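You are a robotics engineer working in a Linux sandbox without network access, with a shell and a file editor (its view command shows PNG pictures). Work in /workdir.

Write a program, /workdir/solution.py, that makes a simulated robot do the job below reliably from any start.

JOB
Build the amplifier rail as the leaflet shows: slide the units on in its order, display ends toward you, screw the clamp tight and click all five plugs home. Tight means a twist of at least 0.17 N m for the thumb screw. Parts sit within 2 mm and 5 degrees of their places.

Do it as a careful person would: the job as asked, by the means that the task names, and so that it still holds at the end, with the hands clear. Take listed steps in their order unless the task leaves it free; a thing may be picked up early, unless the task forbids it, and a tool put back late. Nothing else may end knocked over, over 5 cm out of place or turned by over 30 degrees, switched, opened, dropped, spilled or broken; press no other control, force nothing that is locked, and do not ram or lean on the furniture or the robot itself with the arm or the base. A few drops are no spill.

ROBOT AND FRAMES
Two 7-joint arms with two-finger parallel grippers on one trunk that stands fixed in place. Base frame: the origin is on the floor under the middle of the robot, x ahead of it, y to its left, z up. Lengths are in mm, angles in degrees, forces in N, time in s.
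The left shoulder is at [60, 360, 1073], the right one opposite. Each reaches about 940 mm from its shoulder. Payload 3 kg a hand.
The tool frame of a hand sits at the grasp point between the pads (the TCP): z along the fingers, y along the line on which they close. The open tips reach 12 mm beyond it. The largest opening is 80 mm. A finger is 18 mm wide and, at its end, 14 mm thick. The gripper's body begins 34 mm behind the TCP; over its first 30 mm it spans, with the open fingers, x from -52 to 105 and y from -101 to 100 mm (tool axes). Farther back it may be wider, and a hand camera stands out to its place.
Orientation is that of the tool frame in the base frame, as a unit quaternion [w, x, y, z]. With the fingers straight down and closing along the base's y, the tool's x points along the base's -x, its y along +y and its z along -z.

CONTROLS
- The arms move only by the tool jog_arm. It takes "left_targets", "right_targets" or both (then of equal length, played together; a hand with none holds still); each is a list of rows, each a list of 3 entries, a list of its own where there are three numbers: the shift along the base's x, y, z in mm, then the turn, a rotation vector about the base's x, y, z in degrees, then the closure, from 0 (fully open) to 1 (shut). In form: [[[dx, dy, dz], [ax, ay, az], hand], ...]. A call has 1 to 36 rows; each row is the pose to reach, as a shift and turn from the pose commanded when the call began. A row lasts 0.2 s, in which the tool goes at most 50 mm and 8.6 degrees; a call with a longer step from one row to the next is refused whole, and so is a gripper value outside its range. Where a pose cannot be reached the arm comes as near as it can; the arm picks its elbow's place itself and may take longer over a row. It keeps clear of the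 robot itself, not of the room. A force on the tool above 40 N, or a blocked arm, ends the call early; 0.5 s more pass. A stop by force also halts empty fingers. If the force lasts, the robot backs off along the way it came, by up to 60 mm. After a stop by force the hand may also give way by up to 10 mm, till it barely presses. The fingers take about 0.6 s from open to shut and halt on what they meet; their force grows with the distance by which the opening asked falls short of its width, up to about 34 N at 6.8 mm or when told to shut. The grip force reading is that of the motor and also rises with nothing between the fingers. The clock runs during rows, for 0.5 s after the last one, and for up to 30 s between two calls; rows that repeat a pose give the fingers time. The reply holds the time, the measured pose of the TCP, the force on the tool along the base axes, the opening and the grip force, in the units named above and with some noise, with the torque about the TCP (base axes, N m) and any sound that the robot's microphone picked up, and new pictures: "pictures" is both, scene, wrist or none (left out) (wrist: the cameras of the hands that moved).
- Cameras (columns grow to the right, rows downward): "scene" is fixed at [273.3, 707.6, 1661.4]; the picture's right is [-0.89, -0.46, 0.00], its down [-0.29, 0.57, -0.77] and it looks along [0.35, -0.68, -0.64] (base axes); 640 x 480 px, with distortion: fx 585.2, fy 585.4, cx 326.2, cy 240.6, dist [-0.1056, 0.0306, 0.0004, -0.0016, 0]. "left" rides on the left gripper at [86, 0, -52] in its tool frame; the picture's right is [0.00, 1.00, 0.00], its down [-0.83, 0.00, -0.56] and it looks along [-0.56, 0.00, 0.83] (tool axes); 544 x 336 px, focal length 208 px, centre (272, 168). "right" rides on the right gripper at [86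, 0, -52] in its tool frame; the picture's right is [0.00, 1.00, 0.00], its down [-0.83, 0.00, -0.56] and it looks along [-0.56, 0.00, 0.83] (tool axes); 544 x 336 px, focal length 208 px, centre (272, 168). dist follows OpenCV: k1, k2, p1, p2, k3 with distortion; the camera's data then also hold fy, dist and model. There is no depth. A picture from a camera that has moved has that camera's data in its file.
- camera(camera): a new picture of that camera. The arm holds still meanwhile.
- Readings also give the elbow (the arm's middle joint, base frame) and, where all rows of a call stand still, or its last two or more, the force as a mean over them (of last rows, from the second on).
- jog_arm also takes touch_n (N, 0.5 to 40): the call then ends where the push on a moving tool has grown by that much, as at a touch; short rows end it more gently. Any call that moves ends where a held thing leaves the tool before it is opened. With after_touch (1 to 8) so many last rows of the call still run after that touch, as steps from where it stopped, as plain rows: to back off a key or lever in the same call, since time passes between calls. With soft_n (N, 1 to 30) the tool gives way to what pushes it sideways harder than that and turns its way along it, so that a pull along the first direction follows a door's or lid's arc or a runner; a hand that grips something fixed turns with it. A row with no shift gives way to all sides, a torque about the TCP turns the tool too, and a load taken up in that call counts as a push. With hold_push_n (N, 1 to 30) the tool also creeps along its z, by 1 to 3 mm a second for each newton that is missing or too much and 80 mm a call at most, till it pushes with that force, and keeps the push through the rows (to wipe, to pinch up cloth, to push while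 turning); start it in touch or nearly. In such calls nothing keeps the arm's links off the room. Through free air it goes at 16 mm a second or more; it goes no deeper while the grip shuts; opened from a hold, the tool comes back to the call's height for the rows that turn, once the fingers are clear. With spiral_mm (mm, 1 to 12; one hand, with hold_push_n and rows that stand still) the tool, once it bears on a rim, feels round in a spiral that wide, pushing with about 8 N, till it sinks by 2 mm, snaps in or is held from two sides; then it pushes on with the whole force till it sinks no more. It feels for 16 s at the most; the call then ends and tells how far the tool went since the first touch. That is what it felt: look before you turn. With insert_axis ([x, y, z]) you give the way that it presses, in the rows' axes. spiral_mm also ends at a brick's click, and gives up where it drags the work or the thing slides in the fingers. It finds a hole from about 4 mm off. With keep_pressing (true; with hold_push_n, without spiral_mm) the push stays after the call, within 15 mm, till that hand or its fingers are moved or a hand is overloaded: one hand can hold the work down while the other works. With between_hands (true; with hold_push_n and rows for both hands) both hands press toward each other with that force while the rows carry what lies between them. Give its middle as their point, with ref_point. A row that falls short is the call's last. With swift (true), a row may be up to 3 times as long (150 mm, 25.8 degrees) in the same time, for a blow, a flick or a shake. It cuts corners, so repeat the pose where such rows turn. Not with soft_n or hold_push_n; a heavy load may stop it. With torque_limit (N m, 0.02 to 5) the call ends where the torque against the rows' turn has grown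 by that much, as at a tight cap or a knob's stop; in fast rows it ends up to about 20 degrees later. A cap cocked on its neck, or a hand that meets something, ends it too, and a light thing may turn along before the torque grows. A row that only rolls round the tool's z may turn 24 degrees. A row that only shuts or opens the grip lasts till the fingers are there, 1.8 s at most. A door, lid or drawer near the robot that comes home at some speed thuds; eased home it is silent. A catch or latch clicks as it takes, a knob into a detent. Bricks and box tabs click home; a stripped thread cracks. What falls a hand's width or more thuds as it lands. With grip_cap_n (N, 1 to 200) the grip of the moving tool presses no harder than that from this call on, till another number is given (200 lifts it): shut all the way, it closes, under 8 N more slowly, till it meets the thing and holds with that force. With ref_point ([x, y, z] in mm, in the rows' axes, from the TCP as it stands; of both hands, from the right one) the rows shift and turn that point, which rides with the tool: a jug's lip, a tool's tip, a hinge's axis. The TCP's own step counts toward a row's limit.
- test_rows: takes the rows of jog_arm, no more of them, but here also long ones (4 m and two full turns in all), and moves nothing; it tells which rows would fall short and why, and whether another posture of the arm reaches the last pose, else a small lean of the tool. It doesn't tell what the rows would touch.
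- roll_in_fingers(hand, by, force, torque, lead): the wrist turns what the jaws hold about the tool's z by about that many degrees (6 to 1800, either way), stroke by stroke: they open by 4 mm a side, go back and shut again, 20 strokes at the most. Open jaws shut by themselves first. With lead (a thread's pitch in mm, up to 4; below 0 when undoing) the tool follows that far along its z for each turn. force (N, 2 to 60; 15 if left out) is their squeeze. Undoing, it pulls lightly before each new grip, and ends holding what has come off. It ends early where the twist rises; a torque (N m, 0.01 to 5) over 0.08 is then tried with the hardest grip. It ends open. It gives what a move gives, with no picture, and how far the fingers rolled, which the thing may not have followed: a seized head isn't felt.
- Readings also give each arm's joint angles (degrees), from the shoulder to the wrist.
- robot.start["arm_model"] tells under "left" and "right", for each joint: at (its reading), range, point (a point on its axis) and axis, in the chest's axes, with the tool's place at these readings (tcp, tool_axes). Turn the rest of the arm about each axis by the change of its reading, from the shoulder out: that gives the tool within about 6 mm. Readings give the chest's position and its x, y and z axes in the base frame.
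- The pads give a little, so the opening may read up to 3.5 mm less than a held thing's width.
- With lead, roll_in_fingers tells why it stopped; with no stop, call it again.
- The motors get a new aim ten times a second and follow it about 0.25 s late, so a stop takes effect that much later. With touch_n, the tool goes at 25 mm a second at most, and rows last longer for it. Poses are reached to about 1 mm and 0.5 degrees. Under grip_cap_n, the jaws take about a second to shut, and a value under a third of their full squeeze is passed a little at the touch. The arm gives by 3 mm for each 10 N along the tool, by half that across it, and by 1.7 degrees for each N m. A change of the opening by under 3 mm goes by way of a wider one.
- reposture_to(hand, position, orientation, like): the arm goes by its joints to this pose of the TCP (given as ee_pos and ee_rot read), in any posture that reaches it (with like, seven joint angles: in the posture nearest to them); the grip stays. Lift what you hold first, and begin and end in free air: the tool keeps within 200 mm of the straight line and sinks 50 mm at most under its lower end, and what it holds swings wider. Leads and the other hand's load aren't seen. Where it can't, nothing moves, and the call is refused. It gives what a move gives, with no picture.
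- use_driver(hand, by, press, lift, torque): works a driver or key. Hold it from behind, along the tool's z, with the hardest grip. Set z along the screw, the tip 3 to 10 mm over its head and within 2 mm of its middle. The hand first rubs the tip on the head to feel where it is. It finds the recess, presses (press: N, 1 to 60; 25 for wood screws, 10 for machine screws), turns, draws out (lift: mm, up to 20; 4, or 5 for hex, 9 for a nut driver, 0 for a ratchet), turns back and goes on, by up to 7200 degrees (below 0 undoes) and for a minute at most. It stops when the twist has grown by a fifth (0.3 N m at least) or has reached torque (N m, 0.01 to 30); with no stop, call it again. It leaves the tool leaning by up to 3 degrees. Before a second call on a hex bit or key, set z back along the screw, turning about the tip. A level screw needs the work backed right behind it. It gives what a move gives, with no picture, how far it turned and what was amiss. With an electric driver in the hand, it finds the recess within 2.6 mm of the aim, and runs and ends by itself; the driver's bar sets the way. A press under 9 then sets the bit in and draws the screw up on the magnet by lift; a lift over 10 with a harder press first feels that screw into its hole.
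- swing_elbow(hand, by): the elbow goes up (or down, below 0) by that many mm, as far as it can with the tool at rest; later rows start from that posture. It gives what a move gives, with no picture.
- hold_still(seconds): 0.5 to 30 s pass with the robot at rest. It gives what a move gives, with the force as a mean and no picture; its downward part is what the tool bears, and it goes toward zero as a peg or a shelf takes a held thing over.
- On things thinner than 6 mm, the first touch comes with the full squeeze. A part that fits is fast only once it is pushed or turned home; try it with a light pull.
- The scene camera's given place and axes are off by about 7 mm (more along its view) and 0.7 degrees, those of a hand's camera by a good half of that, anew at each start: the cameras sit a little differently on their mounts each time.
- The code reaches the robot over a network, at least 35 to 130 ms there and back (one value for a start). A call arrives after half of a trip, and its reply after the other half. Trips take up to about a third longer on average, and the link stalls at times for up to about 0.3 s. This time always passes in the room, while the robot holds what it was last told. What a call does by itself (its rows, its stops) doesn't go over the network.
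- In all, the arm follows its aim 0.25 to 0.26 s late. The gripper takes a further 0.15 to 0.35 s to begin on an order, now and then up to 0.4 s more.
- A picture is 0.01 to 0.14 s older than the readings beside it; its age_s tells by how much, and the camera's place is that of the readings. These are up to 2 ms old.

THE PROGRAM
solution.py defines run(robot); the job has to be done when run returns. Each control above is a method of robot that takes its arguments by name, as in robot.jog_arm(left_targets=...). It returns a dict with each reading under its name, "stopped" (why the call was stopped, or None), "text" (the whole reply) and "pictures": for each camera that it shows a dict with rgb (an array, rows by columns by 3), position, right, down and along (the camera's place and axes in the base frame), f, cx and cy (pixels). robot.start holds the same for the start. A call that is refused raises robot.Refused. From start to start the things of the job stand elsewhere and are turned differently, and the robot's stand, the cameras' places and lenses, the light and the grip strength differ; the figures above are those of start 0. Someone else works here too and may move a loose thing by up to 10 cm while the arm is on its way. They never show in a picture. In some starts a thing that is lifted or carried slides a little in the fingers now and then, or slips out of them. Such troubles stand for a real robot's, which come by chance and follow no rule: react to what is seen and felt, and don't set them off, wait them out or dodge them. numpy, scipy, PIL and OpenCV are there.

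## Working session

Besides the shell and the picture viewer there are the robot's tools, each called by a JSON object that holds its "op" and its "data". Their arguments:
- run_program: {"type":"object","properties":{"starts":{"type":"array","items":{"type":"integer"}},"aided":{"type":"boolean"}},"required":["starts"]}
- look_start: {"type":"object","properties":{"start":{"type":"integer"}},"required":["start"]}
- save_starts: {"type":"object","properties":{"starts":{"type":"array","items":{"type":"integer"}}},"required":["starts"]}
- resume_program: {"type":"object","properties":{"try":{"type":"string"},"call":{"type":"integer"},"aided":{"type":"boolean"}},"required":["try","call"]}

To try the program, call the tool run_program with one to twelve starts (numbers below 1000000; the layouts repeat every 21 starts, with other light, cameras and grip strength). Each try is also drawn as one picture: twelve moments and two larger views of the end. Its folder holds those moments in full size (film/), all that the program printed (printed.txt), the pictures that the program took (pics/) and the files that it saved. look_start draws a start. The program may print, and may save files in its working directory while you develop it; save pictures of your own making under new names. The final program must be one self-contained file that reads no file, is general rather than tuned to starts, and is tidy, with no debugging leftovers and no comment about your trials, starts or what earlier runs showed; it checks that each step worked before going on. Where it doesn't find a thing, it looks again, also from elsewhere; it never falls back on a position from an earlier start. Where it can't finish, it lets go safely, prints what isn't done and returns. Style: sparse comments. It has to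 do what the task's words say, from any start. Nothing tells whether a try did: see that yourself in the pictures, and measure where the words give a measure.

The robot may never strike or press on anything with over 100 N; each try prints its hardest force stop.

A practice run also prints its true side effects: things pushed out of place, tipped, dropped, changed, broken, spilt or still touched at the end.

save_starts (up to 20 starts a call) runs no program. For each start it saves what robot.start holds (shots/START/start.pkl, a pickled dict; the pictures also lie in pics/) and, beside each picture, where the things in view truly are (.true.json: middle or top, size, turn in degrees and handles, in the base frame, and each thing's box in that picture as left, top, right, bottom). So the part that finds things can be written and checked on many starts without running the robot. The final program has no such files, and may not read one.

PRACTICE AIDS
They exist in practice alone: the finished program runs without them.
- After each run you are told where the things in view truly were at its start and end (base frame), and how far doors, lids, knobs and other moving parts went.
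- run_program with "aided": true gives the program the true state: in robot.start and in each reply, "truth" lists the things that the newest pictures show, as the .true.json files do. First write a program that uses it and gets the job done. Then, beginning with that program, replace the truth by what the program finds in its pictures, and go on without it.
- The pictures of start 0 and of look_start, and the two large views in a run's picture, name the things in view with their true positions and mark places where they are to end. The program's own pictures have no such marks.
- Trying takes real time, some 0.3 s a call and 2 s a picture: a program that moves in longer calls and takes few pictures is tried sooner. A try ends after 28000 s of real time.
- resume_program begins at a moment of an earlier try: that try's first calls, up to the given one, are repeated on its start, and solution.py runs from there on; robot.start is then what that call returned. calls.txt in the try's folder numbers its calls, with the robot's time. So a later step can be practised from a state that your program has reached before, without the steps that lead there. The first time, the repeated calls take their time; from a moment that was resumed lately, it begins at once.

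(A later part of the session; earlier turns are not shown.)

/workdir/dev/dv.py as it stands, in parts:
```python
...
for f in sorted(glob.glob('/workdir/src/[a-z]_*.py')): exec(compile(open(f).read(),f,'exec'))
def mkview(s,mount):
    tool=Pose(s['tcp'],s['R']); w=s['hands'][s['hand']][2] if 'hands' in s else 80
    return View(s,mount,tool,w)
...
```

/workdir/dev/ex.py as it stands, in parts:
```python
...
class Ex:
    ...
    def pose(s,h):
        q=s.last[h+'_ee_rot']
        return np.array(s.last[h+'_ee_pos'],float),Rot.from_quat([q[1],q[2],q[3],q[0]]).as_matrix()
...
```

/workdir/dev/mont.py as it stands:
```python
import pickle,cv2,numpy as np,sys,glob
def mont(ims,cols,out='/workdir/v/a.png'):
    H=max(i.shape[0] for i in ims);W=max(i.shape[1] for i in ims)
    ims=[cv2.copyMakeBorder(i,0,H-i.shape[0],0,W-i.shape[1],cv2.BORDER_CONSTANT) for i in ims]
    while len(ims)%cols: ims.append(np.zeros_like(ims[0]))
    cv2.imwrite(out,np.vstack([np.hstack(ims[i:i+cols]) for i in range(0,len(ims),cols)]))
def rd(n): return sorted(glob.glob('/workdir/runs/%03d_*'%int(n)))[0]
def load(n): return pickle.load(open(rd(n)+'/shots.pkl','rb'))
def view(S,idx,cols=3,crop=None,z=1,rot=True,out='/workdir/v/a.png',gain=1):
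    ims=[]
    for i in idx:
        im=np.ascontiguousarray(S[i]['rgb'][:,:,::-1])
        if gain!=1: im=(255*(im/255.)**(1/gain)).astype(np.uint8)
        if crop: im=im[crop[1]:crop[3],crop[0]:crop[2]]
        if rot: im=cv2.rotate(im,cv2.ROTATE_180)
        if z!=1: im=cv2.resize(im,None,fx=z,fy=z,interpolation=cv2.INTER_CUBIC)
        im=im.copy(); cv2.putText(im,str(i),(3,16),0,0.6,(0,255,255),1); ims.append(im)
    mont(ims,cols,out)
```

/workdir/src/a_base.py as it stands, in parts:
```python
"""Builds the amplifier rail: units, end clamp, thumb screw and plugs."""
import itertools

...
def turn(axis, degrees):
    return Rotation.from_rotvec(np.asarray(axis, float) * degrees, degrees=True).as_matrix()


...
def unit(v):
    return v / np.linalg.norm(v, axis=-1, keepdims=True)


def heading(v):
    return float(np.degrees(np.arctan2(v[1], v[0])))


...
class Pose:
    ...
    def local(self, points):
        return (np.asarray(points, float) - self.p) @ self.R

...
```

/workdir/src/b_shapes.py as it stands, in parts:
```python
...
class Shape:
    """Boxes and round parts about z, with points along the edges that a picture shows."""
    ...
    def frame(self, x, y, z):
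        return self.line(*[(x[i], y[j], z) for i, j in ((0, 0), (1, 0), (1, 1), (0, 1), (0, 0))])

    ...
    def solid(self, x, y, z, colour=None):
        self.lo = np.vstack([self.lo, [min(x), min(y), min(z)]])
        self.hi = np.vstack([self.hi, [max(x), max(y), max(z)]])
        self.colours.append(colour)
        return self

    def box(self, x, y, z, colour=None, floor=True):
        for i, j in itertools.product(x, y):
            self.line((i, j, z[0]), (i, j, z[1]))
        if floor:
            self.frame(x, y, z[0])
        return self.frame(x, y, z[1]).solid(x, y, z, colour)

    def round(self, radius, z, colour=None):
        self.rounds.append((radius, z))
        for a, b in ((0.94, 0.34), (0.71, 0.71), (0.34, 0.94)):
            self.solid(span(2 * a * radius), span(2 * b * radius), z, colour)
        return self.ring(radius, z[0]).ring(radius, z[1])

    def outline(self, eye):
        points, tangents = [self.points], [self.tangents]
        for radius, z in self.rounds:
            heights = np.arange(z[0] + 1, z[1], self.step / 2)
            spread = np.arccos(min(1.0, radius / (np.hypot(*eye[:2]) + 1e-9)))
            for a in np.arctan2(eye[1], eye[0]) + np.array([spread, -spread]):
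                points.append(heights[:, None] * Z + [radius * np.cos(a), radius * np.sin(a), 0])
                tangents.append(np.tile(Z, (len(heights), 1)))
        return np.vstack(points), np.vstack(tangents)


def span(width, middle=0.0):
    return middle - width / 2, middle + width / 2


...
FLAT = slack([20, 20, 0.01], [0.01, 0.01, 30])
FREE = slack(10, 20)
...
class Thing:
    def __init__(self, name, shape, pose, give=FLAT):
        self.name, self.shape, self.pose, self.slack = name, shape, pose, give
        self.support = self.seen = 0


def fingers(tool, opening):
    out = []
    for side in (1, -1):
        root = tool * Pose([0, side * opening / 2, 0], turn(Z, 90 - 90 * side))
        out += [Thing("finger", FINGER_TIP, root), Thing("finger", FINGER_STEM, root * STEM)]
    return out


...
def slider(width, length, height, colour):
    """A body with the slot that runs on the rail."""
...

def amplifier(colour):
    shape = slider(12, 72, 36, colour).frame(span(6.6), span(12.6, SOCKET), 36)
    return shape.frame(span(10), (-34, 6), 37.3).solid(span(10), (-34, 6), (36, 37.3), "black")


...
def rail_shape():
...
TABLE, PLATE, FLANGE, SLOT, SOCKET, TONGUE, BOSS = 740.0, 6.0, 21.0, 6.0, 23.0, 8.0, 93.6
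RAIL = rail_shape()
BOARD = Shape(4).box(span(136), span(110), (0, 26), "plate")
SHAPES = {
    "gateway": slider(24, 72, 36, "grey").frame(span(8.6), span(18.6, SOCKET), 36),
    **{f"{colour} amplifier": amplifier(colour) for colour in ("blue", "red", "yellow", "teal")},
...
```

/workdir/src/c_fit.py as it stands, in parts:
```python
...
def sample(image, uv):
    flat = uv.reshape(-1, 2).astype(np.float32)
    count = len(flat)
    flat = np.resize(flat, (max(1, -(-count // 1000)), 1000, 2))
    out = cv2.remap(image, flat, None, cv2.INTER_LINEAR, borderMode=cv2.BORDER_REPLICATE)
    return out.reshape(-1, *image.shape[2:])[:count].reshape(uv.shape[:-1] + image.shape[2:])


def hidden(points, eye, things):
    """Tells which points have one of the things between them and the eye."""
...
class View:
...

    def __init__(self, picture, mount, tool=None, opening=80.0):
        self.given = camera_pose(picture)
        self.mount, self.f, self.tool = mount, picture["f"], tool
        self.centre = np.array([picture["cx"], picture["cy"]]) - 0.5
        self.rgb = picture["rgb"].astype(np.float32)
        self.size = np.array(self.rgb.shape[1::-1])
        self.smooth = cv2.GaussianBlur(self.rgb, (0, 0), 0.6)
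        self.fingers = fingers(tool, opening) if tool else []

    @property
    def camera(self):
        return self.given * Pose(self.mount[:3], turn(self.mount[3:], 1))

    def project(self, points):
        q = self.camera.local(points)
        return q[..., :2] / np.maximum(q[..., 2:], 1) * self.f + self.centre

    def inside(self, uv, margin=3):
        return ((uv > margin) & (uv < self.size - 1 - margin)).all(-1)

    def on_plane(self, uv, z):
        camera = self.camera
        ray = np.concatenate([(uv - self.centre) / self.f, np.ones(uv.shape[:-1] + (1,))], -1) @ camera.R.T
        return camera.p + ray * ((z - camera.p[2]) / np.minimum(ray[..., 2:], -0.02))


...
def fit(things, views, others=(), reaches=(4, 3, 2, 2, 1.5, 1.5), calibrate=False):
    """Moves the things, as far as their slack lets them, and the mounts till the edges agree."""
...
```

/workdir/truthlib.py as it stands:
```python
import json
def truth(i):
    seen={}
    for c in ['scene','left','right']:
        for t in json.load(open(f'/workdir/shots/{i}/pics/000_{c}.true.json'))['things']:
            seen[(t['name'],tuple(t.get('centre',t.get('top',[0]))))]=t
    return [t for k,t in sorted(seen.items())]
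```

View /workdir/v/a.png

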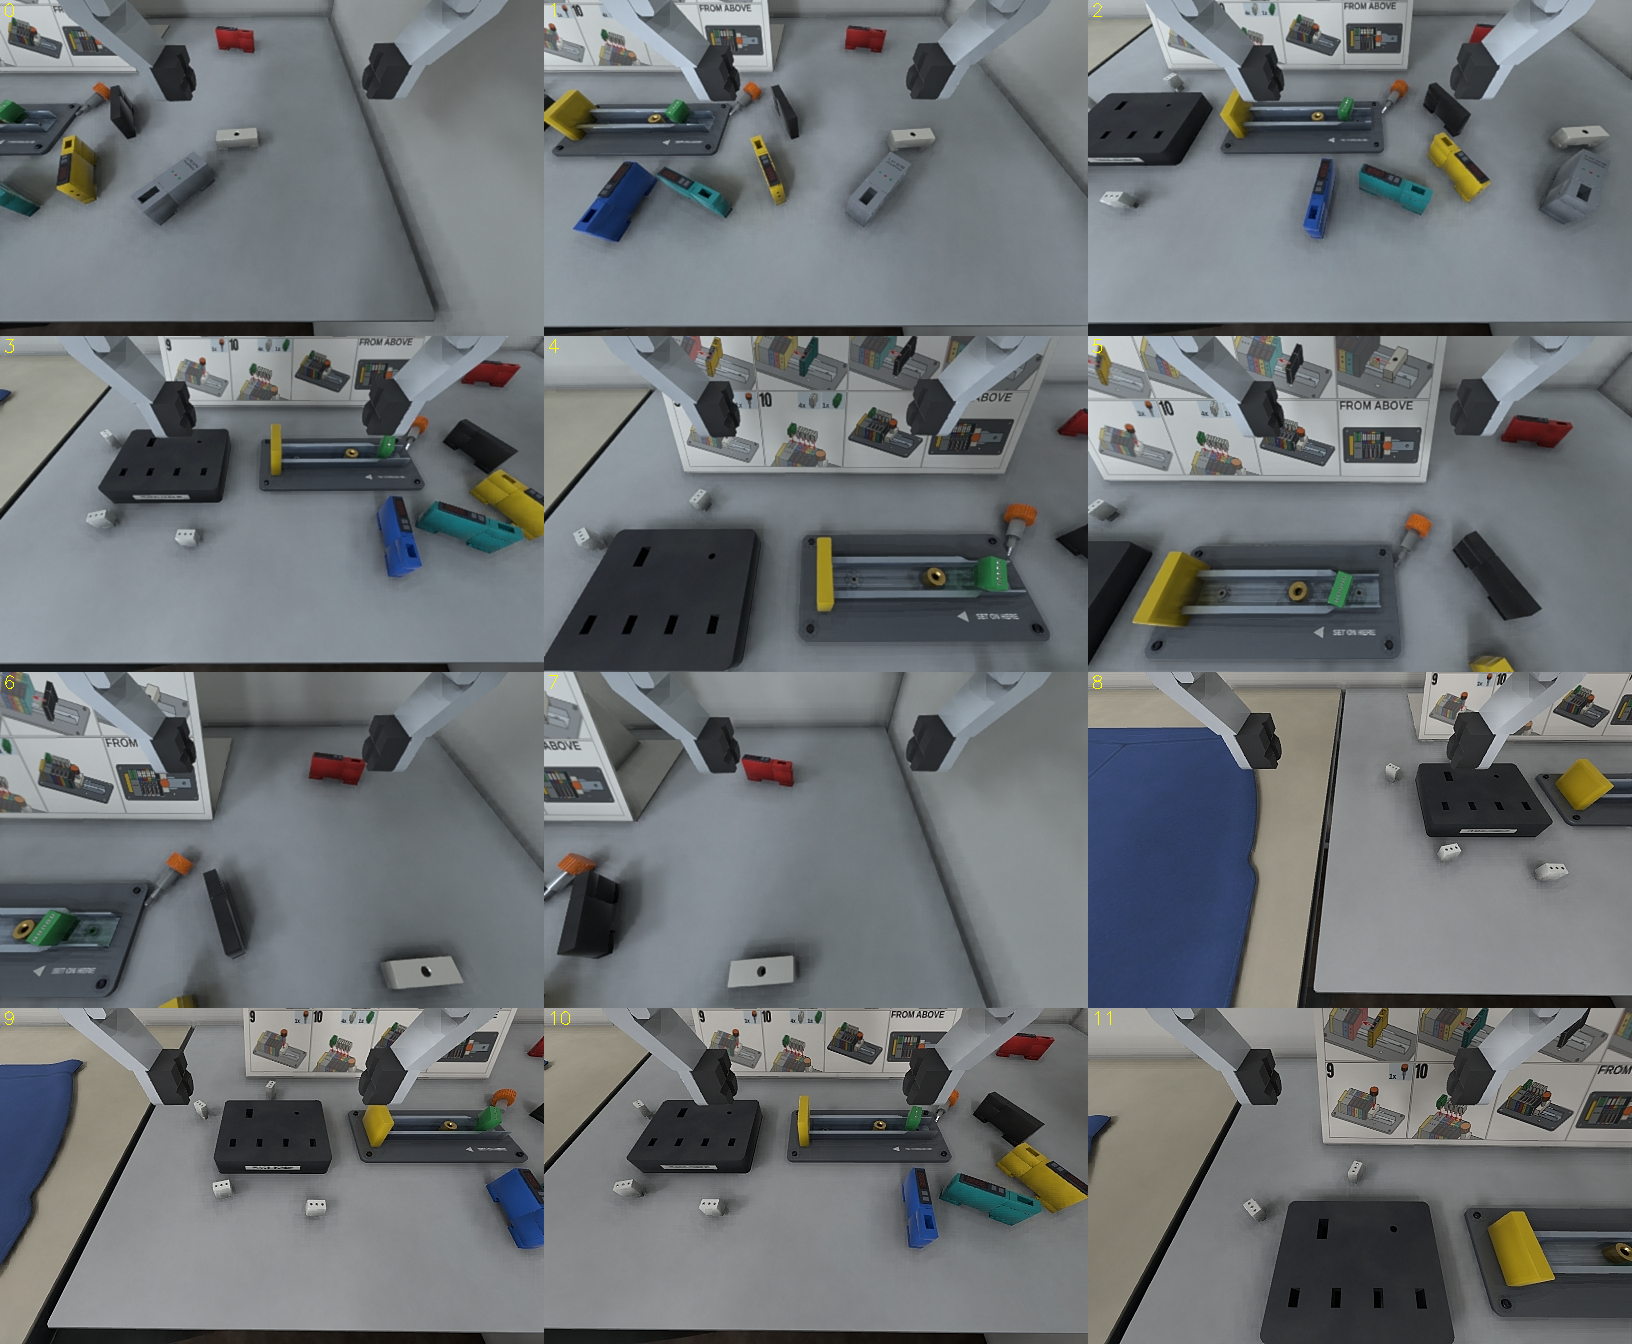

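```bash
cd /workdir/dev; cat > st1.py <<'EOF'
from dv import *
np.set_printoptions(suppress=True,linewidth=170)
out={}
for n in (0,2,4,5,6,7,8,10,13,14):
    S=pickle.load(open(f'../runs/008_start{n}/shots.pkl','rb')); M={'left':np.zeros(6),'right':np.zeros(6)}
    V=[mkview(s,M[s['hand']]) for s in S]
    best=None
    for x in (725,775):
        for y in (-37,-87,-137):
            for h in M: M[h][:]=0
            t=Thing('rail',RAIL,Pose([x,y,740],turn(Z,-90))); fit([t],V,reaches=(8,6,4,3,2,1.5,1.5),calibrate=True)
            if best is None or t.support>best[0].support: best=(t,{h:M[h].copy() for h in M})
    rail=best[0]
    for h in M: M[h][:]=best[1][h]
    print(n,rail.pose.p.round(1),round(heading(rail.pose.R[:,0]),2),round(rail.support,2),M['right'].round(1),M['left'].round(1))
    T={}
    for s in S:
        for q in s['truth'] or []:
            if 'size' in q: T.setdefault((q['name'],tuple(q['centre'])),q)
    out[n]=dict(rail=(rail.pose.p,rail.pose.R),M=M,T=list(T.values()))
    print('   ',[(q['name'][:12],q['centre'],q['yaw'],q['tilt']) for q in T.values() if q['tilt']>1 or 'board' in q['name'] or 'leaf' in q['name']])
pickle.dump(out,open('st1.pkl','wb'))
EOF
python st1.py
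```

```text
0 [727.1 -34.3 740. ] -90.01 0.64 [ 2.5  5.9  1.8 -0.1 -0.1 -0.2] [-2.4 -6.4 -1.1 -1.7  0.1  0.1]
    [('amplifier pl', [625.0, -51.0, 745.0], 47.0, 90), ('thumb screw', [594.0, 122.0, 748.0], -175.0, 78), ('amplifier ra', [948.0, -112.0, 873.0], -90.0, 0), ('plug board', [715.0, 102.0, 753.0], -90.0, 0)]
2 [776.9 -36.  740. ] -89.97 0.59 [ 1.  -7.   5.7 -1.1  0.2  0.2] [-1.1  0.9  3.1 -0.2 -0.3  0.2]
    [('thumb screw', [658.0, 35.0, 751.0], -115.0, 85), ('plug board', [715.0, 104.0, 753.0], -100.0, 0), ('amplifier ra', [1007.0, -60.0, 873.0], -97.0, 0)]
4 [774.3 -38.  740. ] -90.04 0.76 [ 0.5 -2.   2.1 -0.  -0.3  0.1] [-0.3  1.4 -1.3  0.2 -0.5 -0. ]
    [('thumb screw', [624.0, 54.0, 748.0], 147.0, 78), ('amplifier ra', [956.0, -179.0, 873.0], -95.0, 0), ('plug board', [765.0, 102.0, 753.0], -90.0, 0)]
5 [723.2 -89.8 740. ] -90.07 0.77 [ 1.1 -1.7  2.9 -0.3  0.3  0.4] [-1.1 -2.2  2.8  0.1  0.5 -0. ]
    [('terminal plu', [724.0, -220.0, 769.0], -108.0, 8), ('thumb screw', [774.0, -285.0, 748.0], 60.0, 78), ('plug board', [715.0, 52.0, 753.0], -90.0, 0), ('amplifier ra', [959.0, -111.0, 873.0], -91.0, 0)]
6 [724.3 -40.  740. ] -89.97 0.66 [-1.2 -2.8 -1.3 -0.2 -0.4 -0.2] [ 1.4 -0.1  5.7  0.5 -0.1 -0.3]
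    [('amplifier pl', [643.0, -169.0, 745.0], 3.0, 90), ('thumb screw', [760.0, -162.0, 755.0], 147.0, 78), ('amplifier ra', [955.0, -146.0, 873.0], -91.0, 0), ('plug board', [715.0, 102.0, 753.0], -90.0, 0)]
7 [723.9 -34.5 740. ] -89.96 0.73 [-1.3 -0.9 -3.1  0.1  0.  -0.1] [ 1.3 -1.3  6.4 -0.2  0.  -0. ]
    [('terminal plu', [583.0, 31.0, 752.0], -16.0, 90), ('amplifier pl', [637.0, 26.0, 745.0], -91.0, 90), ('thumb screw', [580.0, 69.0, 748.0], -78.0, 78), ('amplifier ra', [949.0, -171.0, 873.0], -92.0, 0), ('plug board', [735.0, 71.0, 753.0], -106.0, 0)]
8 [774.4 -35.  740. ] -89.88 0.7 [-1.7  1.4 -6.3 -0.1  0.1 -0. ] [ 1.7 -2.1  7.1 -0.4  0.  -0.3]
    [('amplifier pl', [688.0, 122.0, 745.0], -15.0, 90), ('thumb screw', [661.0, -51.0, 749.0], -146.0, 78), ('plug board', [794.0, 91.0, 753.0], -82.0, 0), ('amplifier ra', [1003.0, -121.0, 873.0], -88.0, 0)]
10 [725.4 -87.8 740. ] -89.93 0.54 [ 0.8 -6.9  4.4 -1.7 -0.1 -0.2] [-0.8  2.   2.4 -0.4  0.3 -0. ]
    [('amplifier pl', [725.0, -131.0, 762.0], -69.0, 17), ('thumb screw', [565.0, 18.0, 748.0], 56.0, 78), ('amplifier ra', [964.0, -187.0, 873.0], -92.0, 0), ('plug board', [715.0, 52.0, 753.0], -90.0, 0)]
13 [ 728.2 -135.3  740. ] -90.04 0.62 [ 1.6  1.6 -2.6 -0.2  0.1 -0. ] [-1.8  0.2 -0.3 -0.3  0.2  0. ]
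    [('amplifier pl', [736.0, -362.0, 745.0], 168.0, 90), ('thumb screw', [815.0, 71.0, 748.0], -151.0, 78), ('amplifier ra', [953.0, -246.0, 873.0], -94.0, 0), ('plug board', [715.0, 2.0, 753.0], -90.0, 0)]
14 [777.7 -36.7 740. ] -90.1 0.71 [-1.8 -0.2 -6.6 -0.1  0.3  0.1] [ 2.5  4.7  0.7  0.1 -0.1  0.6]
    [('terminal plu', [748.0, 187.0, 746.0], 26.0, 90), ('thumb screw', [741.0, -174.0, 754.0], -151.0, 78), ('plug board', [661.0, 118.0, 753.0], -82.0, 0), ('amplifier ra', [1000.0, -168.0, 873.0], -89.0, 0)]
```

```bash
cd /workdir/dev; python -c "
import pickle
for n in range(20):
    s=pickle.load(open(f'../shots/{n}/start.pkl','rb'))
    print(n,[(h,round(s['pictures'][h]['f'],1),s['pictures'][h]['cx'],s['pictures'][h]['cy'],'dist' in s['pictures'][h],s['pictures'][h]['rgb'].shape[:2]) for h in ('left','right')],s['left_ee_pos'],s['right_ee_pos'],s['chest position'][2])
"
```

```text
0 [('left', 208.1, 272.0, 168.0, False, (336, 544)), ('right', 208.1, 272.0, 168.0, False, (336, 544))] [571.9, 23.9, 1061.5] [468.5, -412.8, 1014.5] 1072.9
1 [('left', 208.1, 272.0, 168.0, False, (336, 544)), ('right', 208.1, 272.0, 168.0, False, (336, 544))] [610.1, 134.6, 1037.2] [481.2, -357.1, 1039.0] 1073.0
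2 [('left', 208.1, 272.0, 168.0, False, (336, 544)), ('right', 208.1, 272.0, 168.0, False, (336, 544))] [430.7, 556.9, 1050.3] [461.0, -410.2, 1064.5] 1072.9
3 [('left', 208.1, 272.0, 168.0, False, (336, 544)), ('right', 208.1, 272.0, 168.0, False, (336, 544))] [621.8, -25.5, 1101.6] [475.3, -475.8, 1063.4] 1073.1
4 [('left', 208.1, 272.0, 168.0, False, (336, 544)), ('right', 208.1, 272.0, 168.0, False, (336, 544))] [528.2, -0.2, 1063.3] [361.9, -376.5, 1093.1] 1073.0
5 [('left', 208.1, 272.0, 168.0, False, (336, 544)), ('right', 208.1, 272.0, 168.0, False, (336, 544))] [648.6, -2.0, 1060.4] [397.7, -426.6, 1094.5] 1073.1
6 [('left', 208.1, 272.0, 168.0, False, (336, 544)), ('right', 208.1, 272.0, 168.0, False, (336, 544))] [479.7, 71.8, 1037.4] [432.0, -385.9, 1064.9] 1073.0
7 [('left', 208.1, 272.0, 168.0, False, (336, 544)), ('right', 208.1, 272.0, 168.0, False, (336, 544))] [481.6, 58.6, 1022.0] [502.3, -408.8, 1025.8] 1072.9
8 [('left', 208.1, 272.0, 168.0, False, (336, 544)), ('right', 208.1, 272.0, 168.0, False, (336, 544))] [676.0, 119.2, 1079.6] [553.8, -385.3, 1087.0] 1073.2
9 [('left', 208.1, 272.0, 168.0, False, (336, 544)), ('right', 208.1, 272.0, 168.0, False, (336, 544))] [519.3, -27.2, 1039.9] [499.6, -431.2, 1045.3] 1072.9
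10 [('left', 208.1, 272.0, 168.0, False, (336, 544)), ('right', 208.1, 272.0, 168.0, False, (336, 544))] [480.0, 70.8, 1017.3] [557.2, -422.0, 1059.5] 1072.9
11 [('left', 208.1, 272.0, 168.0, False, (336, 544)), ('right', 208.1, 272.0, 168.0, False, (336, 544))] [651.3, -17.0, 1056.1] [481.1, -437.1, 1075.2] 1073.0
12 [('left', 208.1, 272.0, 168.0, False, (336, 544)), ('right', 208.1, 272.0, 168.0, False, (336, 544))] [482.3, 51.9, 1042.7] [454.5, -385.8, 995.0] 1073.0
13 [('left', 208.1, 272.0, 168.0, False, (336, 544)), ('right', 208.1, 272.0, 168.0, False, (336, 544))] [408.2, 42.1, 1065.6] [489.2, -488.7, 1050.3] 1072.9
14 [('left', 208.1, 272.0, 168.0, False, (336, 544)), ('right', 208.1, 272.0, 168.0, False, (336, 544))] [407.0, 53.2, 1058.5] [426.0, -315.7, 995.6] 1073.0
15 [('left', 208.1, 272.0, 168.0, False, (336, 544)), ('right', 208.1, 272.0, 168.0, False, (336, 544))] [621.4, 101.5, 1095.9] [483.2, -384.0, 1095.8] 1072.9
16 [('left', 208.1, 272.0, 168.0, False, (336, 544)), ('right', 208.1, 272.0, 168.0, False, (336, 544))] [483.7, 36.5, 1011.3] [437.7, -345.3, 1075.8] 1073.2
17 [('left', 208.1, 272.0, 168.0, False, (336, 544)), ('right', 208.1, 272.0, 168.0, False, (336, 544))] [602.1, 225.9, 1023.9] [554.7, -324.9, 1090.9] 1073.2
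18 [('left', 208.1, 272.0, 168.0, False, (336, 544)), ('right', 208.1, 272.0, 168.0, False, (336, 544))] [485.1, -1.2, 1066.4] [463.9, -475.4, 1057.3] 1073.1
19 [('left', 208.1, 272.0, 168.0, False, (336, 544)), ('right', 208.1, 272.0, 168.0, False, (336, 544))] [483.3, -40.9, 1004.1] [386.3, -362.4, 1058.2] 1073.0
```

```bash
cd /workdir/dev; cat > st2.py <<'EOF'
from dv import *
np.set_printoptions(suppress=True,linewidth=170)
D=pickle.load(open('st1.pkl','rb')); rec=[]; fits={}
def skin(sh):
    P,N,C=[],[],[]
    for lo,hi,c in zip(sh.lo,sh.hi,sh.colours):
        for ax in range(3):
            for sg in (-1,1):
                g=[np.array([lo[a] if sg<0 else hi[a]]) if a==ax else (np.linspace(lo[a]+2,hi[a]-2,max(1,int((hi[a]-lo[a])/5))) if hi[a]-lo[a]>8 else np.array([(lo[a]+hi[a])/2])) for a in range(3)]
                p=np.stack(np.meshgrid(*g),-1).reshape(-1,3); P.append(p); N.append(np.tile(np.eye(3)[ax]*sg,(len(p),1))); C+=[c]*len(p)
    return np.vstack(P),np.vstack(N),np.array(C)
for n,d in D.items():
    S=pickle.load(open(f'../runs/008_start{n}/shots.pkl','rb')); V=[mkview(s,d['M'][s['hand']]) for s in S]
    rail=Thing('rail',RAIL,Pose(*d['rail'])); things=[rail]
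    for q in d['T']:
        nm={'gateway unit':'gateway','rail amplifier':'blue amplifier','end unit':'end unit','end clamp':'clamp','terminal plug':'green plug','amplifier plug':'white plug','plug board':'board'}.get(q['name'])
        if nm is None or q['tilt']>1: continue
        t=Thing(nm,BOARD if nm=='board' else SHAPES[nm],Pose(q['centre'][:2]+[q['foot_top_z'][0]],turn(Z,q['yaw'])))
        vs=sorted(V,key=lambda v:np.linalg.norm(v.camera.p-t.pose.p)+1000*(not v.inside(v.project(t.pose.p),20)))[:4]
        fit([t],vs,[rail],reaches=(5,4,3,2,1.5)); things.append(t)
    for t in things:
        P,N,C=skin(t.shape); P=t.pose(P); N=N@t.pose.R.T
        for v in V:
            if not hasattr(v,'table'):
                g=np.stack(np.meshgrid(np.arange(rail.pose.p[0]-200,rail.pose.p[0]+90,10),np.arange(rail.pose.p[1]-580,rail.pose.p[1]+360,10),[740]),-1).reshape(-1,3)
                uv=v.project(g); ok=v.inside(uv)&~hidden(g+.2*Z,v.camera.p,things+v.fingers); v.table=np.median(sample(v.smooth,uv[ok]),0)
            uv=v.project(P); e=unit(v.camera.p-P); ok=v.inside(uv,5)&((e*N).sum(1)>.35)&~hidden(P,v.camera.p,things+v.fingers)&(np.linalg.norm(v.camera.p-P,axis=1)<330)
            if ok.sum()<2: continue
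            c=sample(v.smooth,uv[ok])
            for cc,nn,k in zip(c,N[ok],C[ok]):
                if t.name=='blue amplifier' and k=='blue':
                    r=cc/v.table; k='amp'
                rec.append((n,t.name+':'+k,nn[2]>.5,*((cc+4)/(v.table+4))))
    print(n,[v.table.round() for v in (V[1],V[4],V[9])],[(t.name[:5],round(t.support,2)) for t in things])
pickle.dump(rec,open('st2.pkl','wb'))
EOF
python st2.py | sed 's/np.float64//g; s/array//g; s/, dtype=float32//g' | cut -c1-330; python - <<'EOF'
import pickle,numpy as np
np.set_printoptions(suppress=True,linewidth=170)
rec=pickle.load(open('/workdir/dev/st2.pkl','rb'))
K=np.array([r[1] for r in rec]);T=np.array([r[2] for r in rec]);C=np.log(np.array([r[3:] for r in rec]))
F=np.c_[C.mean(1),C[:,0]-C[:,2],C[:,1]-(C[:,0]+C[:,2])/2]
amp=K=='blue amplifier:amp'
ang=np.degrees(np.arctan2(F[:,2],F[:,1]))
K=K.astype('U30')
K[amp&(ang>-35)&(ang<0)|amp&(ang<-35)&(ang>-90)]='red';K[amp&(ang>0)&(ang<80)]='yellow';K[amp&(ang>80)&(ang<168)]='teal';K[amp&((ang>168)|(ang<-90))]='blue'
for k in sorted(set(K)):
    for top in (True,False):
        m=(K==k)&(T==top)
        if m.sum()>10: print('%-26s'%k,'top ' if top else 'side',*[np.percentile(F[m,j],[10,50,90]).round(2) for j in range(3)])
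EOF
```

```text
0 [([111., 115., 119.]), ([114., 116., 119.]), ([108., 108., 112.])] [('rail', 0), ('gatew', (0.7)), ('blue ', (0.66)), ('blue ', (0.57)), ('blue ', (0.63)), ('blue ', (0.6)), ('end u', (0.7)), ('clamp', (0.7)), ('green', (0.55)), ('white', (0.47)), ('white', (0.54)), ('white', (0.31)), ('board', (0.48))]
2 [([135., 137., 138.]), ([162., 162., 164.]), ([160., 157., 155.])] [('rail', 0), ('gatew', (0.37)), ('blue ', (0.5)), ('blue ', (0.6)), ('blue ', (0.53)), ('blue ', (0.42)), ('end u', (0.56)), ('clamp', (0.35)), ('green', (0.68)), ('white', (0.51)), ('white', (0.49)), ('white', (0.47)), ('white', (0.65)), ('board', (0.66))]
4 [([142., 138., 135.]), ([142., 138., 136.]), ([129., 142., 150.])] [('rail', 0), ('gatew', (0.58)), ('blue ', (0.6)), ('blue ', (0.62)), ('blue ', (0.64)), ('blue ', (0.65)), ('end u', (0.59)), ('clamp', (0.57)), ('green', (0.6)), ('white', (0.69)), ('white', (0.55)), ('white', (0.58)), ('white', (0.63)), ('board', (0.69))]
5 [([119., 127., 132.]), ([106., 112., 116.]), ([136., 138., 139.])] [('rail', 0), ('gatew', (0.54)), ('blue ', (0.63)), ('blue ', (0.66)), ('blue ', (0.61)), ('blue ', (0.63)), ('end u', (0.62)), ('clamp', (0.68)), ('white', (0.59)), ('white', (0.58)), ('white', (0.55)), ('white', (0.58)), ('board', (0.76))]
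6 [([140., 137., 135.]), ([134., 131., 129.]), ([164., 164., 162.])] [('rail', 0), ('gatew', (0.49)), ('blue ', (0.64)), ('blue ', (0.64)), ('blue ', (0.65)), ('blue ', (0.63)), ('end u', (0.67)), ('clamp', (0.66)), ('green', (0.5)), ('white', (0.61)), ('white', (0.54)), ('white', (0.6)), ('board', (0.63))]
7 [([102., 114., 119.]), ([ 89., 101., 105.]), ([139., 142., 137.])] [('rail', 0), ('gatew', (0.52)), ('blue ', (0.6)), ('blue ', (0.66)), ('blue ', (0.66)), ('blue ', (0.61)), ('end u', (0.66)), ('clamp', (0.66)), ('white', (0.67)), ('white', (0.56)), ('white', (0.53)), ('board', (0.61))]
8 [([72., 74., 72.]), ([74., 77., 74.]), ([132., 145., 146.])] [('rail', 0), ('gatew', (0.5)), ('blue ', (0.61)), ('blue ', (0.61)), ('blue ', (0.68)), ('blue ', (0.65)), ('end u', (0.66)), ('clamp', (0.62)), ('green', (0.56)), ('white', (0.52)), ('white', (0.45)), ('white', (0.5)), ('board', (0.64))]
10 [([123., 120., 118.]), ([108., 104., 102.]), ([116., 111., 109.])] [('rail', 0), ('gatew', (0.48)), ('blue ', (0.4)), ('blue ', (0.35)), ('blue ', (0.42)), ('blue ', (0.42)), ('end u', (0.29)), ('clamp', (0.34)), ('green', (0.44)), ('white', (0.56)), ('white', (0.46)), ('white', (0.43)), ('board', (0.67))]
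13 [([124., 121., 121.]), ([135., 132., 132.]), ([155., 161., 166.])] [('rail', 0), ('gatew', (0.46)), ('blue ', (0.34)), ('blue ', (0.58)), ('blue ', (0.63)), ('blue ', (0.52)), ('end u', (0.49)), ('clamp', (0.58)), ('green', (0.42)), ('white', (0.47)), ('white', (0.62)), ('white', (0.28)), ('board', (0.6))]
14 [([130., 133., 140.]), ([155., 158., 165.]), ([179., 182., 189.])] [('rail', 0), ('gatew', (0.56)), ('blue ', (0.69)), ('blue ', (0.63)), ('blue ', (0.67)), ('blue ', (0.63)), ('end u', (0.62)), ('clamp', (0.64)), ('white', (0.59)), ('white', (0.59)), ('white', (0.54)), ('white', (0.56)), ('board', (0.72))]
blue                       top  [-0.75 -0.55 -0.4 ] [-1.28 -1.12 -0.81] [-0.09 -0.05 -0.01]
blue                       side [-0.98 -0.66 -0.47] [-1.31 -1.13 -0.42] [-0.09 -0.03  0.  ]
blue amplifier:black       top  [-1.29 -1.07 -0.77] [-0.24  0.03  0.36] [-0.17 -0.06  0.03]
blue amplifier:black       side [-1.14 -0.87 -0.54] [-0.92  0.54  1.08] [-0.45 -0.02  0.37]
board:plate                top  [-1.16 -0.98 -0.8 ] [-0.1  -0.07 -0.04] [-0.04 -0.02  0.  ]
board:plate                side [-1.63 -1.19 -0.4 ] [-0.11 -0.04  0.03] [-0.03 -0.01  0.01]
clamp:beige                top  [0.02 0.2  0.33] [0.08 0.09 0.11] [0.01 0.01 0.02]
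clamp:beige                side [-0.59 -0.25  0.03] [0.01 0.06 0.09] [-0.    0.01  0.02]
end unit:black             top  [-1.26 -1.1  -0.92] [-0.02  0.01  0.04] [-0.02 -0.    0.01]
end unit:black             side [-1.64 -1.35 -0.84] [-0.05 -0.01  0.03] [-0.02 -0.    0.01]
gateway:grey               top  [-0.49 -0.14 -0.03] [-0.08 -0.06 -0.04] [-0.01 -0.01  0.  ]
gateway:grey               side [-0.86 -0.45 -0.14] [-0.08 -0.06 -0.02] [-0.02 -0.01  0.01]
green plug:green           top  [-0.54 -0.45 -0.31] [-0.27 -0.2  -0.12] [0.43 0.6  0.69]
green plug:green           side [-1.2  -0.8  -0.54] [-0.29 -0.2  -0.05] [0.22 0.57 0.7 ]
rail:plate                 top  [-0.9  -0.63 -0.32] [-0.12 -0.08  0.  ] [-0.02 -0.01  0.01]
rail:plate                 side [-1.09 -0.83 -0.31] [-0.11 -0.07 -0.02] [-0.02 -0.01  0.  ]
rail:steel                 top  [-0.41 -0.06  0.12] [-0.13 -0.09 -0.04] [-0.01 -0.    0.01]
rail:steel                 side [-1.17 -0.69 -0.29] [-0.25 -0.18 -0.06] [-0.02 -0.01  0.01]
rail:yellow                top  [-0.38 -0.23 -0.09] [1.   1.36 1.59] [0.35 0.52 0.62]
rail:yellow                side [-1.02 -0.62 -0.32] [0.91 1.53 1.78] [0.3  0.58 0.71]
red                        top  [-0.92 -0.73 -0.57] [0.76 1.09 1.27] [-0.56 -0.49 -0.36]
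red                        side [-1.24 -0.93 -0.59] [0.35 1.1  1.35] [-0.63 -0.52 -0.18]
teal                       top  [-0.7  -0.48 -0.31] [-1.03 -0.81 -0.51] [0.25 0.39 0.5 ]
teal                       side [-1.1  -0.73 -0.5 ] [-1.18 -0.91 -0.33] [0.16 0.45 0.57]
white plug:white           top  [0.13 0.29 0.39] [0.01 0.03 0.05] [-0.    0.01  0.01]
white plug:white           side [-0.59 -0.18  0.2 ] [-0.    0.02  0.05] [-0.    0.01  0.02]
yellow                     top  [-0.49 -0.23 -0.08] [0.83 1.21 1.49] [0.26 0.43 0.55]
yellow                     side [-0.89 -0.51 -0.26] [0.52 1.35 1.66] [0.14 0.49 0.64]
```

```bash
cd /workdir; python - <<'EOF'
s=open('src/b_shapes.py').read()
s=s.replace('''def amplifier(colour):
    shape = slider(12, 72, 36, colour).frame(span(6.6), span(12.6, SOCKET), 36)
    return shape.frame(span(10), (-34, 6), 37.3).solid(span(10), (-34, 6), (36, 37.3), "black")
''','''def amplifier(colour):
    shape = slider(12, 72, 36, colour).patch(span(6.6), span(12.6, SOCKET), 36)
    return shape.frame(span(10), (-34, 6), 37.3).solid(span(10), (-34, 6), (36, 37.3), "display")
''')
s=s.replace('''slider(24, 72, 36, "grey").frame(span(8.6), span(18.6, SOCKET), 36)''','''slider(24, 72, 36, "grey").patch(span(8.6), span(18.6, SOCKET), 36)''')
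s=s.replace('''    def round(self''','''    def patch(self, x, y, z):
        return self.frame(x, y, z).solid(x, y, (z - 1, z + 0.2), "hole")

    def round(self''')
s=s.replace('''    def outline(self, eye):''','''    def depth(self, points):
        """How far the points lie outside the shape."""
        out = np.maximum(self.lo - points[:, None], points[:, None] - self.hi)
        return (np.linalg.norm(np.maximum(out, 0), axis=2) + np.minimum(out.max(2), 0)).min(1)

    @functools.cached_property
    def corners(self):
        return np.array([c for lo, hi in zip(self.lo, self.hi) for c in itertools.product(*zip(lo, hi))])

    @functools.cached_property
    def middle(self):
        return (self.lo.min(0) + self.hi.max(0)) / 2

    @functools.cached_property
    def size(self):
        return self.hi.max(0) - self.lo.min(0)

    def outline(self, eye):''')
s=s.replace('''        self.support = self.seen = 0
''','''        self.support = self.seen = self.score = 0

    @property
    def middle(self):
        return self.pose(self.shape.middle)

    def at(self, pose):
        return Thing(self.name, self.shape, pose, self.slack)
''')
s=s.replace('''RAIL = rail_shape()
BOARD = Shape(4).box(span(136), span(110), (0, 26), "plate")
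SHAPES = {
''','''LEANING = Pose([0, 0, 0], turn(X, -32))
SHAPES = {
    "rail": rail_shape(),
    "board": Shape(4).box(span(136), span(110), (0, 26), "plate"),
''')
open('src/b_shapes.py','w').write(s)
s=open('src/a_base.py').read()
s=s.replace('import itertools','import functools\nimport itertools')
open('src/a_base.py','w').write(s)
s=open('dev/dv.py').read()
s=s.replace("def mkview","RAIL,BOARD=SHAPES['rail'],SHAPES['board']\ndef mkview")
open('dev/dv.py','w').write(s)
EOF
cat > src/c_find.py <<'EOF'


# ---------------------------------------------------------------- finding things

# Brightness, red tint and green tint against the bare table (logarithms), and their spreads.
PAINTS = {
    "table": ((0, 0, 0), (0.08, 0.018, 0.014)),
    "shade": ((-0.3, 0, 0), (0.25, 0.025, 0.018)),
    "white": ((0.27, 0.03, 0.005), (0.13, 0.022, 0.016)),
    "beige": ((0, 0.085, 0.013), (0.3, 0.024, 0.016)),
    "grey": ((-0.25, -0.058, -0.007), (0.22, 0.02, 0.016)),
    "steel": ((-0.25, -0.12, -0.005), (0.35, 0.045, 0.02)),
    "plate": ((-0.85, -0.075, -0.012), (0.3, 0.03, 0.022)),
    "black": ((-1.25, 0, 0), (0.27, 0.035, 0.025)),
    "blue": ((-0.65, -1.05, -0.04), (0.35, 0.3, 0.09)),
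    "red": ((-0.85, 1.05, -0.5), (0.35, 0.3, 0.11)),
    "yellow": ((-0.4, 1.3, 0.48), (0.35, 0.35, 0.14)),
    "teal": ((-0.6, -0.85, 0.42), (0.35, 0.25, 0.13)),
    "green": ((-0.6, -0.2, 0.55), (0.35, 0.13, 0.18)),
    "orange": ((-0.4, 1.3, -0.05), (0.35, 0.35, 0.12)),
}
COLOURS = list(PAINTS) + ["display", "hole"]


def blur(image, sigma):
    return cv2.GaussianBlur(np.asarray(image, np.float32), (0, 0), sigma)


def paint(view, bare):
    """Tells for each pixel how likely each colour is, given pixels of the bare table."""
    def tints(sigma):
        return np.log(blur(view.rgb, sigma) + 4) @ np.float32([[1 / 3, 1, -0.5], [1 / 3, 0, 1], [1 / 3, -1, -0.5]])

    seen = np.dstack([tints(0.7)[..., :1], tints(1.3)[..., 1:]])
    seen -= np.median(sample(seen, bare), 0)
    for limits in ((0.45, 0.05, 0.03), (0.15, 0.035, 0.025)):
        plain = (np.abs(seen) < limits).all(2)[::2, ::2, None]
        drift = blur(seen[::2, ::2] * plain, 9) / (blur(plain, 9)[..., None] + 0.03)
        seen -= cv2.resize(drift, tuple(view.size))
    odds = np.array([np.exp(-0.5 * (((seen - np.float32(mean)) / np.float32(spread)) ** 2).sum(2)) / np.prod(spread) ** 0.5
                     for mean, spread in PAINTS.values()], np.float32)
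    odds /= odds.sum(0) + 0.05
    dark = np.clip(-2 * seen[..., 0] - 1, 0, 1)
    dull = np.clip(2.2 - 2.5 * np.hypot(seen[..., 1], seen[..., 2]), 0, 1)
    view.paints = (255 * np.concatenate([odds, [dark * dull, dark]])).astype(np.uint8)


def edge_maps(view, reach):
    """The clearness of the edges within reach of each pixel, for eight directions."""
    if reach not in view.edges:
        dx, dy = (cv2.Sobel(view.smooth, cv2.CV_32F, *order, scale=0.125) for order in ((1, 0), (0, 1)))
        xx, yy, xy = (dx * dx).sum(2), (dy * dy).sum(2), (dx * dy).sum(2)
        slope, across = np.sqrt(xx + yy), np.arctan2(2 * xy, xx - yy)
        clear = np.clip(1.6 * slope / (slope + 2 + 0.025 * view.smooth.mean(2)) - 0.45, 0, 1)
        clear *= np.clip(slope / (cv2.dilate(slope, np.ones((3, 3))) + 1e-6), 0, 1) ** 2
        disc = cv2.getStructuringElement(cv2.MORPH_ELLIPSE, (2 * reach - 1,) * 2)
        maps = [blur(cv2.dilate(clear * np.maximum(-np.cos(across - k * np.pi / 4), 0) ** 2, disc), 0.6 * reach)
                for k in range(8)]
        view.edges[reach] = (255 * np.array(maps)).astype(np.uint8)
    return view.edges[reach]


class Looks:
    """Points on a shape's edges, on its skin and just around it, with the directions they show from."""
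    WAYS = Rotation.random(400, 0).apply(Z)

    def __init__(self, shape):
        chance, body = np.random.default_rng(0), [Thing("", shape, Pose())]
        edges = chance.permutation(len(shape.points))[:110]
        skin, colours, area = [], [], shape.size @ np.roll(shape.size, 1)
        for lo, hi, colour in zip(shape.lo, shape.hi, shape.colours):
            for axis, level in [(a, side[a]) for a in range(3) for side in (lo, hi)]:
                count = round((150 if colour in ("hole", "display") else 60) * np.delete(hi - lo, axis).prod() / area)
                spots = lo + (hi - lo) * chance.uniform(0.15, 0.85, (count, 3))
                spots[:, axis] = level
                skin += list(spots)
                colours += [COLOURS.index(colour)] * count
        halo = shape.middle + (shape.size + 9) * chance.uniform(-0.5, 0.5, (3000, 3))
        halo = halo[np.abs(shape.depth(halo) - 3.8) < 1][:90]
        self.tangents, self.edges, self.skin = shape.tangents[edges], len(edges), len(edges) + len(skin)
        self.colours = np.array(colours + [np.bincount(colours).argmax()] * len(halo))
        points = np.vstack([shape.points[edges], skin, halo])
        self.shown = np.array([~hidden(points, shape.middle + 1e4 * way, body) for way in self.WAYS])
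        self.shown[:, self.skin:] &= [~hidden(halo, shape.middle - 1e4 * way, body) for way in self.WAYS]
        self.points = np.float32(points - shape.middle)

    def score(self, turns, middles, views, reach):
        """How well each of the poses explains the pictures."""
        sums, counts = np.zeros((2, 3, len(turns)))
        for view in views:
            camera = view.camera
            R, p = np.float32(camera.R.T @ turns), np.float32(camera.local(middles))
            q = self.points @ R.transpose(0, 2, 1) + p[:, None]
            flat = q[..., :2] / np.maximum(q[..., 2:], 1)
            u, v = np.clip(flat * view.f + view.centre + 0.5, 0, view.size - 1).astype(int).transpose(2, 0, 1)
            shown = self.shown[(np.einsum("ni,nij->nj", -p, R) @ self.WAYS.T).argmax(1)] & view.free[v, u]
            n, t = self.edges, np.float32(self.tangents) @ R.transpose(0, 2, 1)
            run = t[..., :2] - flat[:, :n] * t[..., 2:]
            way = np.round(np.arctan2(run[..., 1], run[..., 0]) * 8 / np.pi).astype(int) % 8
            found = np.hstack([edge_maps(view, reach)[way, v[:, :n], u[:, :n]], view.paints[self.colours, v[:, n:], u[:, n:]]])
            sums += np.add.reduceat(found * shown, [0, n, self.skin], 1, float).T
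            counts += np.add.reduceat(shown, [0, n, self.skin], 1, float).T
        return [1, 0.6, -0.6] @ (sums / (counts + 6)) / 255


looks = functools.cache(Looks)


def rests(name):
    """The turns in which a thing can lie on a level surface, with its middle's height."""
    if name == "screw":
        return [(turn(Y, 78.6), 8.2), (turn(Y, 180), 29.0)]
    turns = [turn(X, a) for a in (0, 90, 180, 270)] + [turn(Y, a) for a in (90, 270)]
    return [(R, np.abs(R[2]) @ SHAPES[name].size / 2) for R in turns]


def search(name, turns, middles, views, others, loose=False, spread=4.0):
    """Improves these poses at random, then fits the best ones."""
    shape, chance = SHAPES[name], np.random.default_rng(0)
    score, best = looks(shape).score, None
    free = np.array([1, 1, loose]), np.array([loose, loose, 1])
    scores = score(turns, middles, views, 3)
    for keep, reach, scale in ((60, 3, 1), (40, 3, 0.7), (24, 2, 0.5), (16, 2, 0.3), (10, 1, 0.2), (8, 1, 0.12)):
        pick, tries = np.argsort(-scores)[:keep], 30 if loose else 14
        steps = chance.normal(0, spread * scale, (2, len(pick), tries, 3)) * (np.arange(tries) > 0)[:, None]
        middles = middles[pick, None] + steps[0] * free[0]
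        twist = (steps[1] * free[1] * 100 / shape.size.max()).reshape(-1, 3)
        turns = turn(twist, 1).reshape(len(pick), tries, 3, 3) @ turns[pick, None]
        scores = score(turns.reshape(-1, 3, 3), middles.reshape(-1, 3), views, reach).reshape(len(pick), tries)
        pick = np.arange(len(pick)), scores.argmax(1)
        turns, middles, scores = turns[pick], middles[pick], scores[pick]
    for i in np.argsort(-scores)[:3]:
        thing = Thing(name, shape, Pose(middles[i] - turns[i] @ shape.middle, turns[i]), FREE if loose else FLAT)
        fit([thing], views, others, (2, 1.5, 1.5))
        rate(thing, views)
        if best is None or thing.score > best.score:
            best = thing
    return best


def rate(thing, views):
    thing.score = looks(thing.shape).score(thing.pose.R[None], thing.middle[None], views, 1)[0]
    return thing.score
EOF
python - <<'EOF'
s=open('/workdir/src/c_fit.py').read()
s=s.replace('''        self.fingers = fingers(tool, opening) if tool else []
''','''        self.fingers = fingers(tool, opening)
        self.paints, self.edges = None, {}
        self.free = np.pad(~self.covered(self.fingers)[1:-1, 1:-1], 1)
''').replace("def __init__(self, picture, mount, tool=None, opening=80.0):","def __init__(self, picture, mount, tool, opening):")
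s=s.replace('''    def on_plane(''','''    def covered(self, things):
        mask = np.zeros(self.rgb.shape[:2], np.uint8)
        for thing in things:
            for corners in self.project(thing.pose(thing.shape.corners)).reshape(-1, 8, 2):
                cv2.fillConvexPoly(mask, cv2.convexHull(np.round(corners).astype(np.int32)), 1)
        return mask > 0

    def on_plane(''')
open('/workdir/src/c_fit.py','w').write(s)
EOF
cd dev; cat > st3.py <<'EOF'
from dv import *
import time
D=pickle.load(open('st1.pkl','rb')); ims=[]
pal=dict(table=(120,120,120),shade=(90,90,90),white=(255,255,255),beige=(120,200,255),grey=(255,0,255),steel=(255,200,150),plate=(90,40,40),black=(0,0,0),blue=(255,0,0),red=(0,0,255),yellow=(0,255,255),teal=(160,160,0),green=(0,255,0),orange=(0,120,255))
for n,idx in ((5,(1,3,9)),(8,(1,3,9)),(2,(1,3,9)),(7,(1,3,9))):
    d=D[n]; S=pickle.load(open(f'../runs/008_start{n}/shots.pkl','rb')); rail=Thing('rail',RAIL,Pose(*d['rail']))
    for i in idx:
        v=mkview(S[i],d['M'][S[i]['hand']])
        g=np.stack(np.meshgrid(np.arange(rail.pose.p[0]-200,rail.pose.p[0]+90,10),np.arange(rail.pose.p[1]-580,rail.pose.p[1]+360,10),[740]),-1).reshape(-1,3)
        uv=v.project(g); ok=v.inside(uv)&~hidden(g+.2*Z,v.camera.p,[rail]+v.fingers)
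        t=time.time(); paint(v,uv[ok]); t=time.time()-t
        im=np.einsum('kij,kc->ijc',v.paints[:14]/255,np.array([pal[k] for k in PAINTS])).astype(np.uint8); im[~v.free]=(60,0,60)
        ims.append(cv2.rotate(im,cv2.ROTATE_180))
print(t); mont(ims,3)
EOF
python st3.py
```

```text
0.18460392951965332
```

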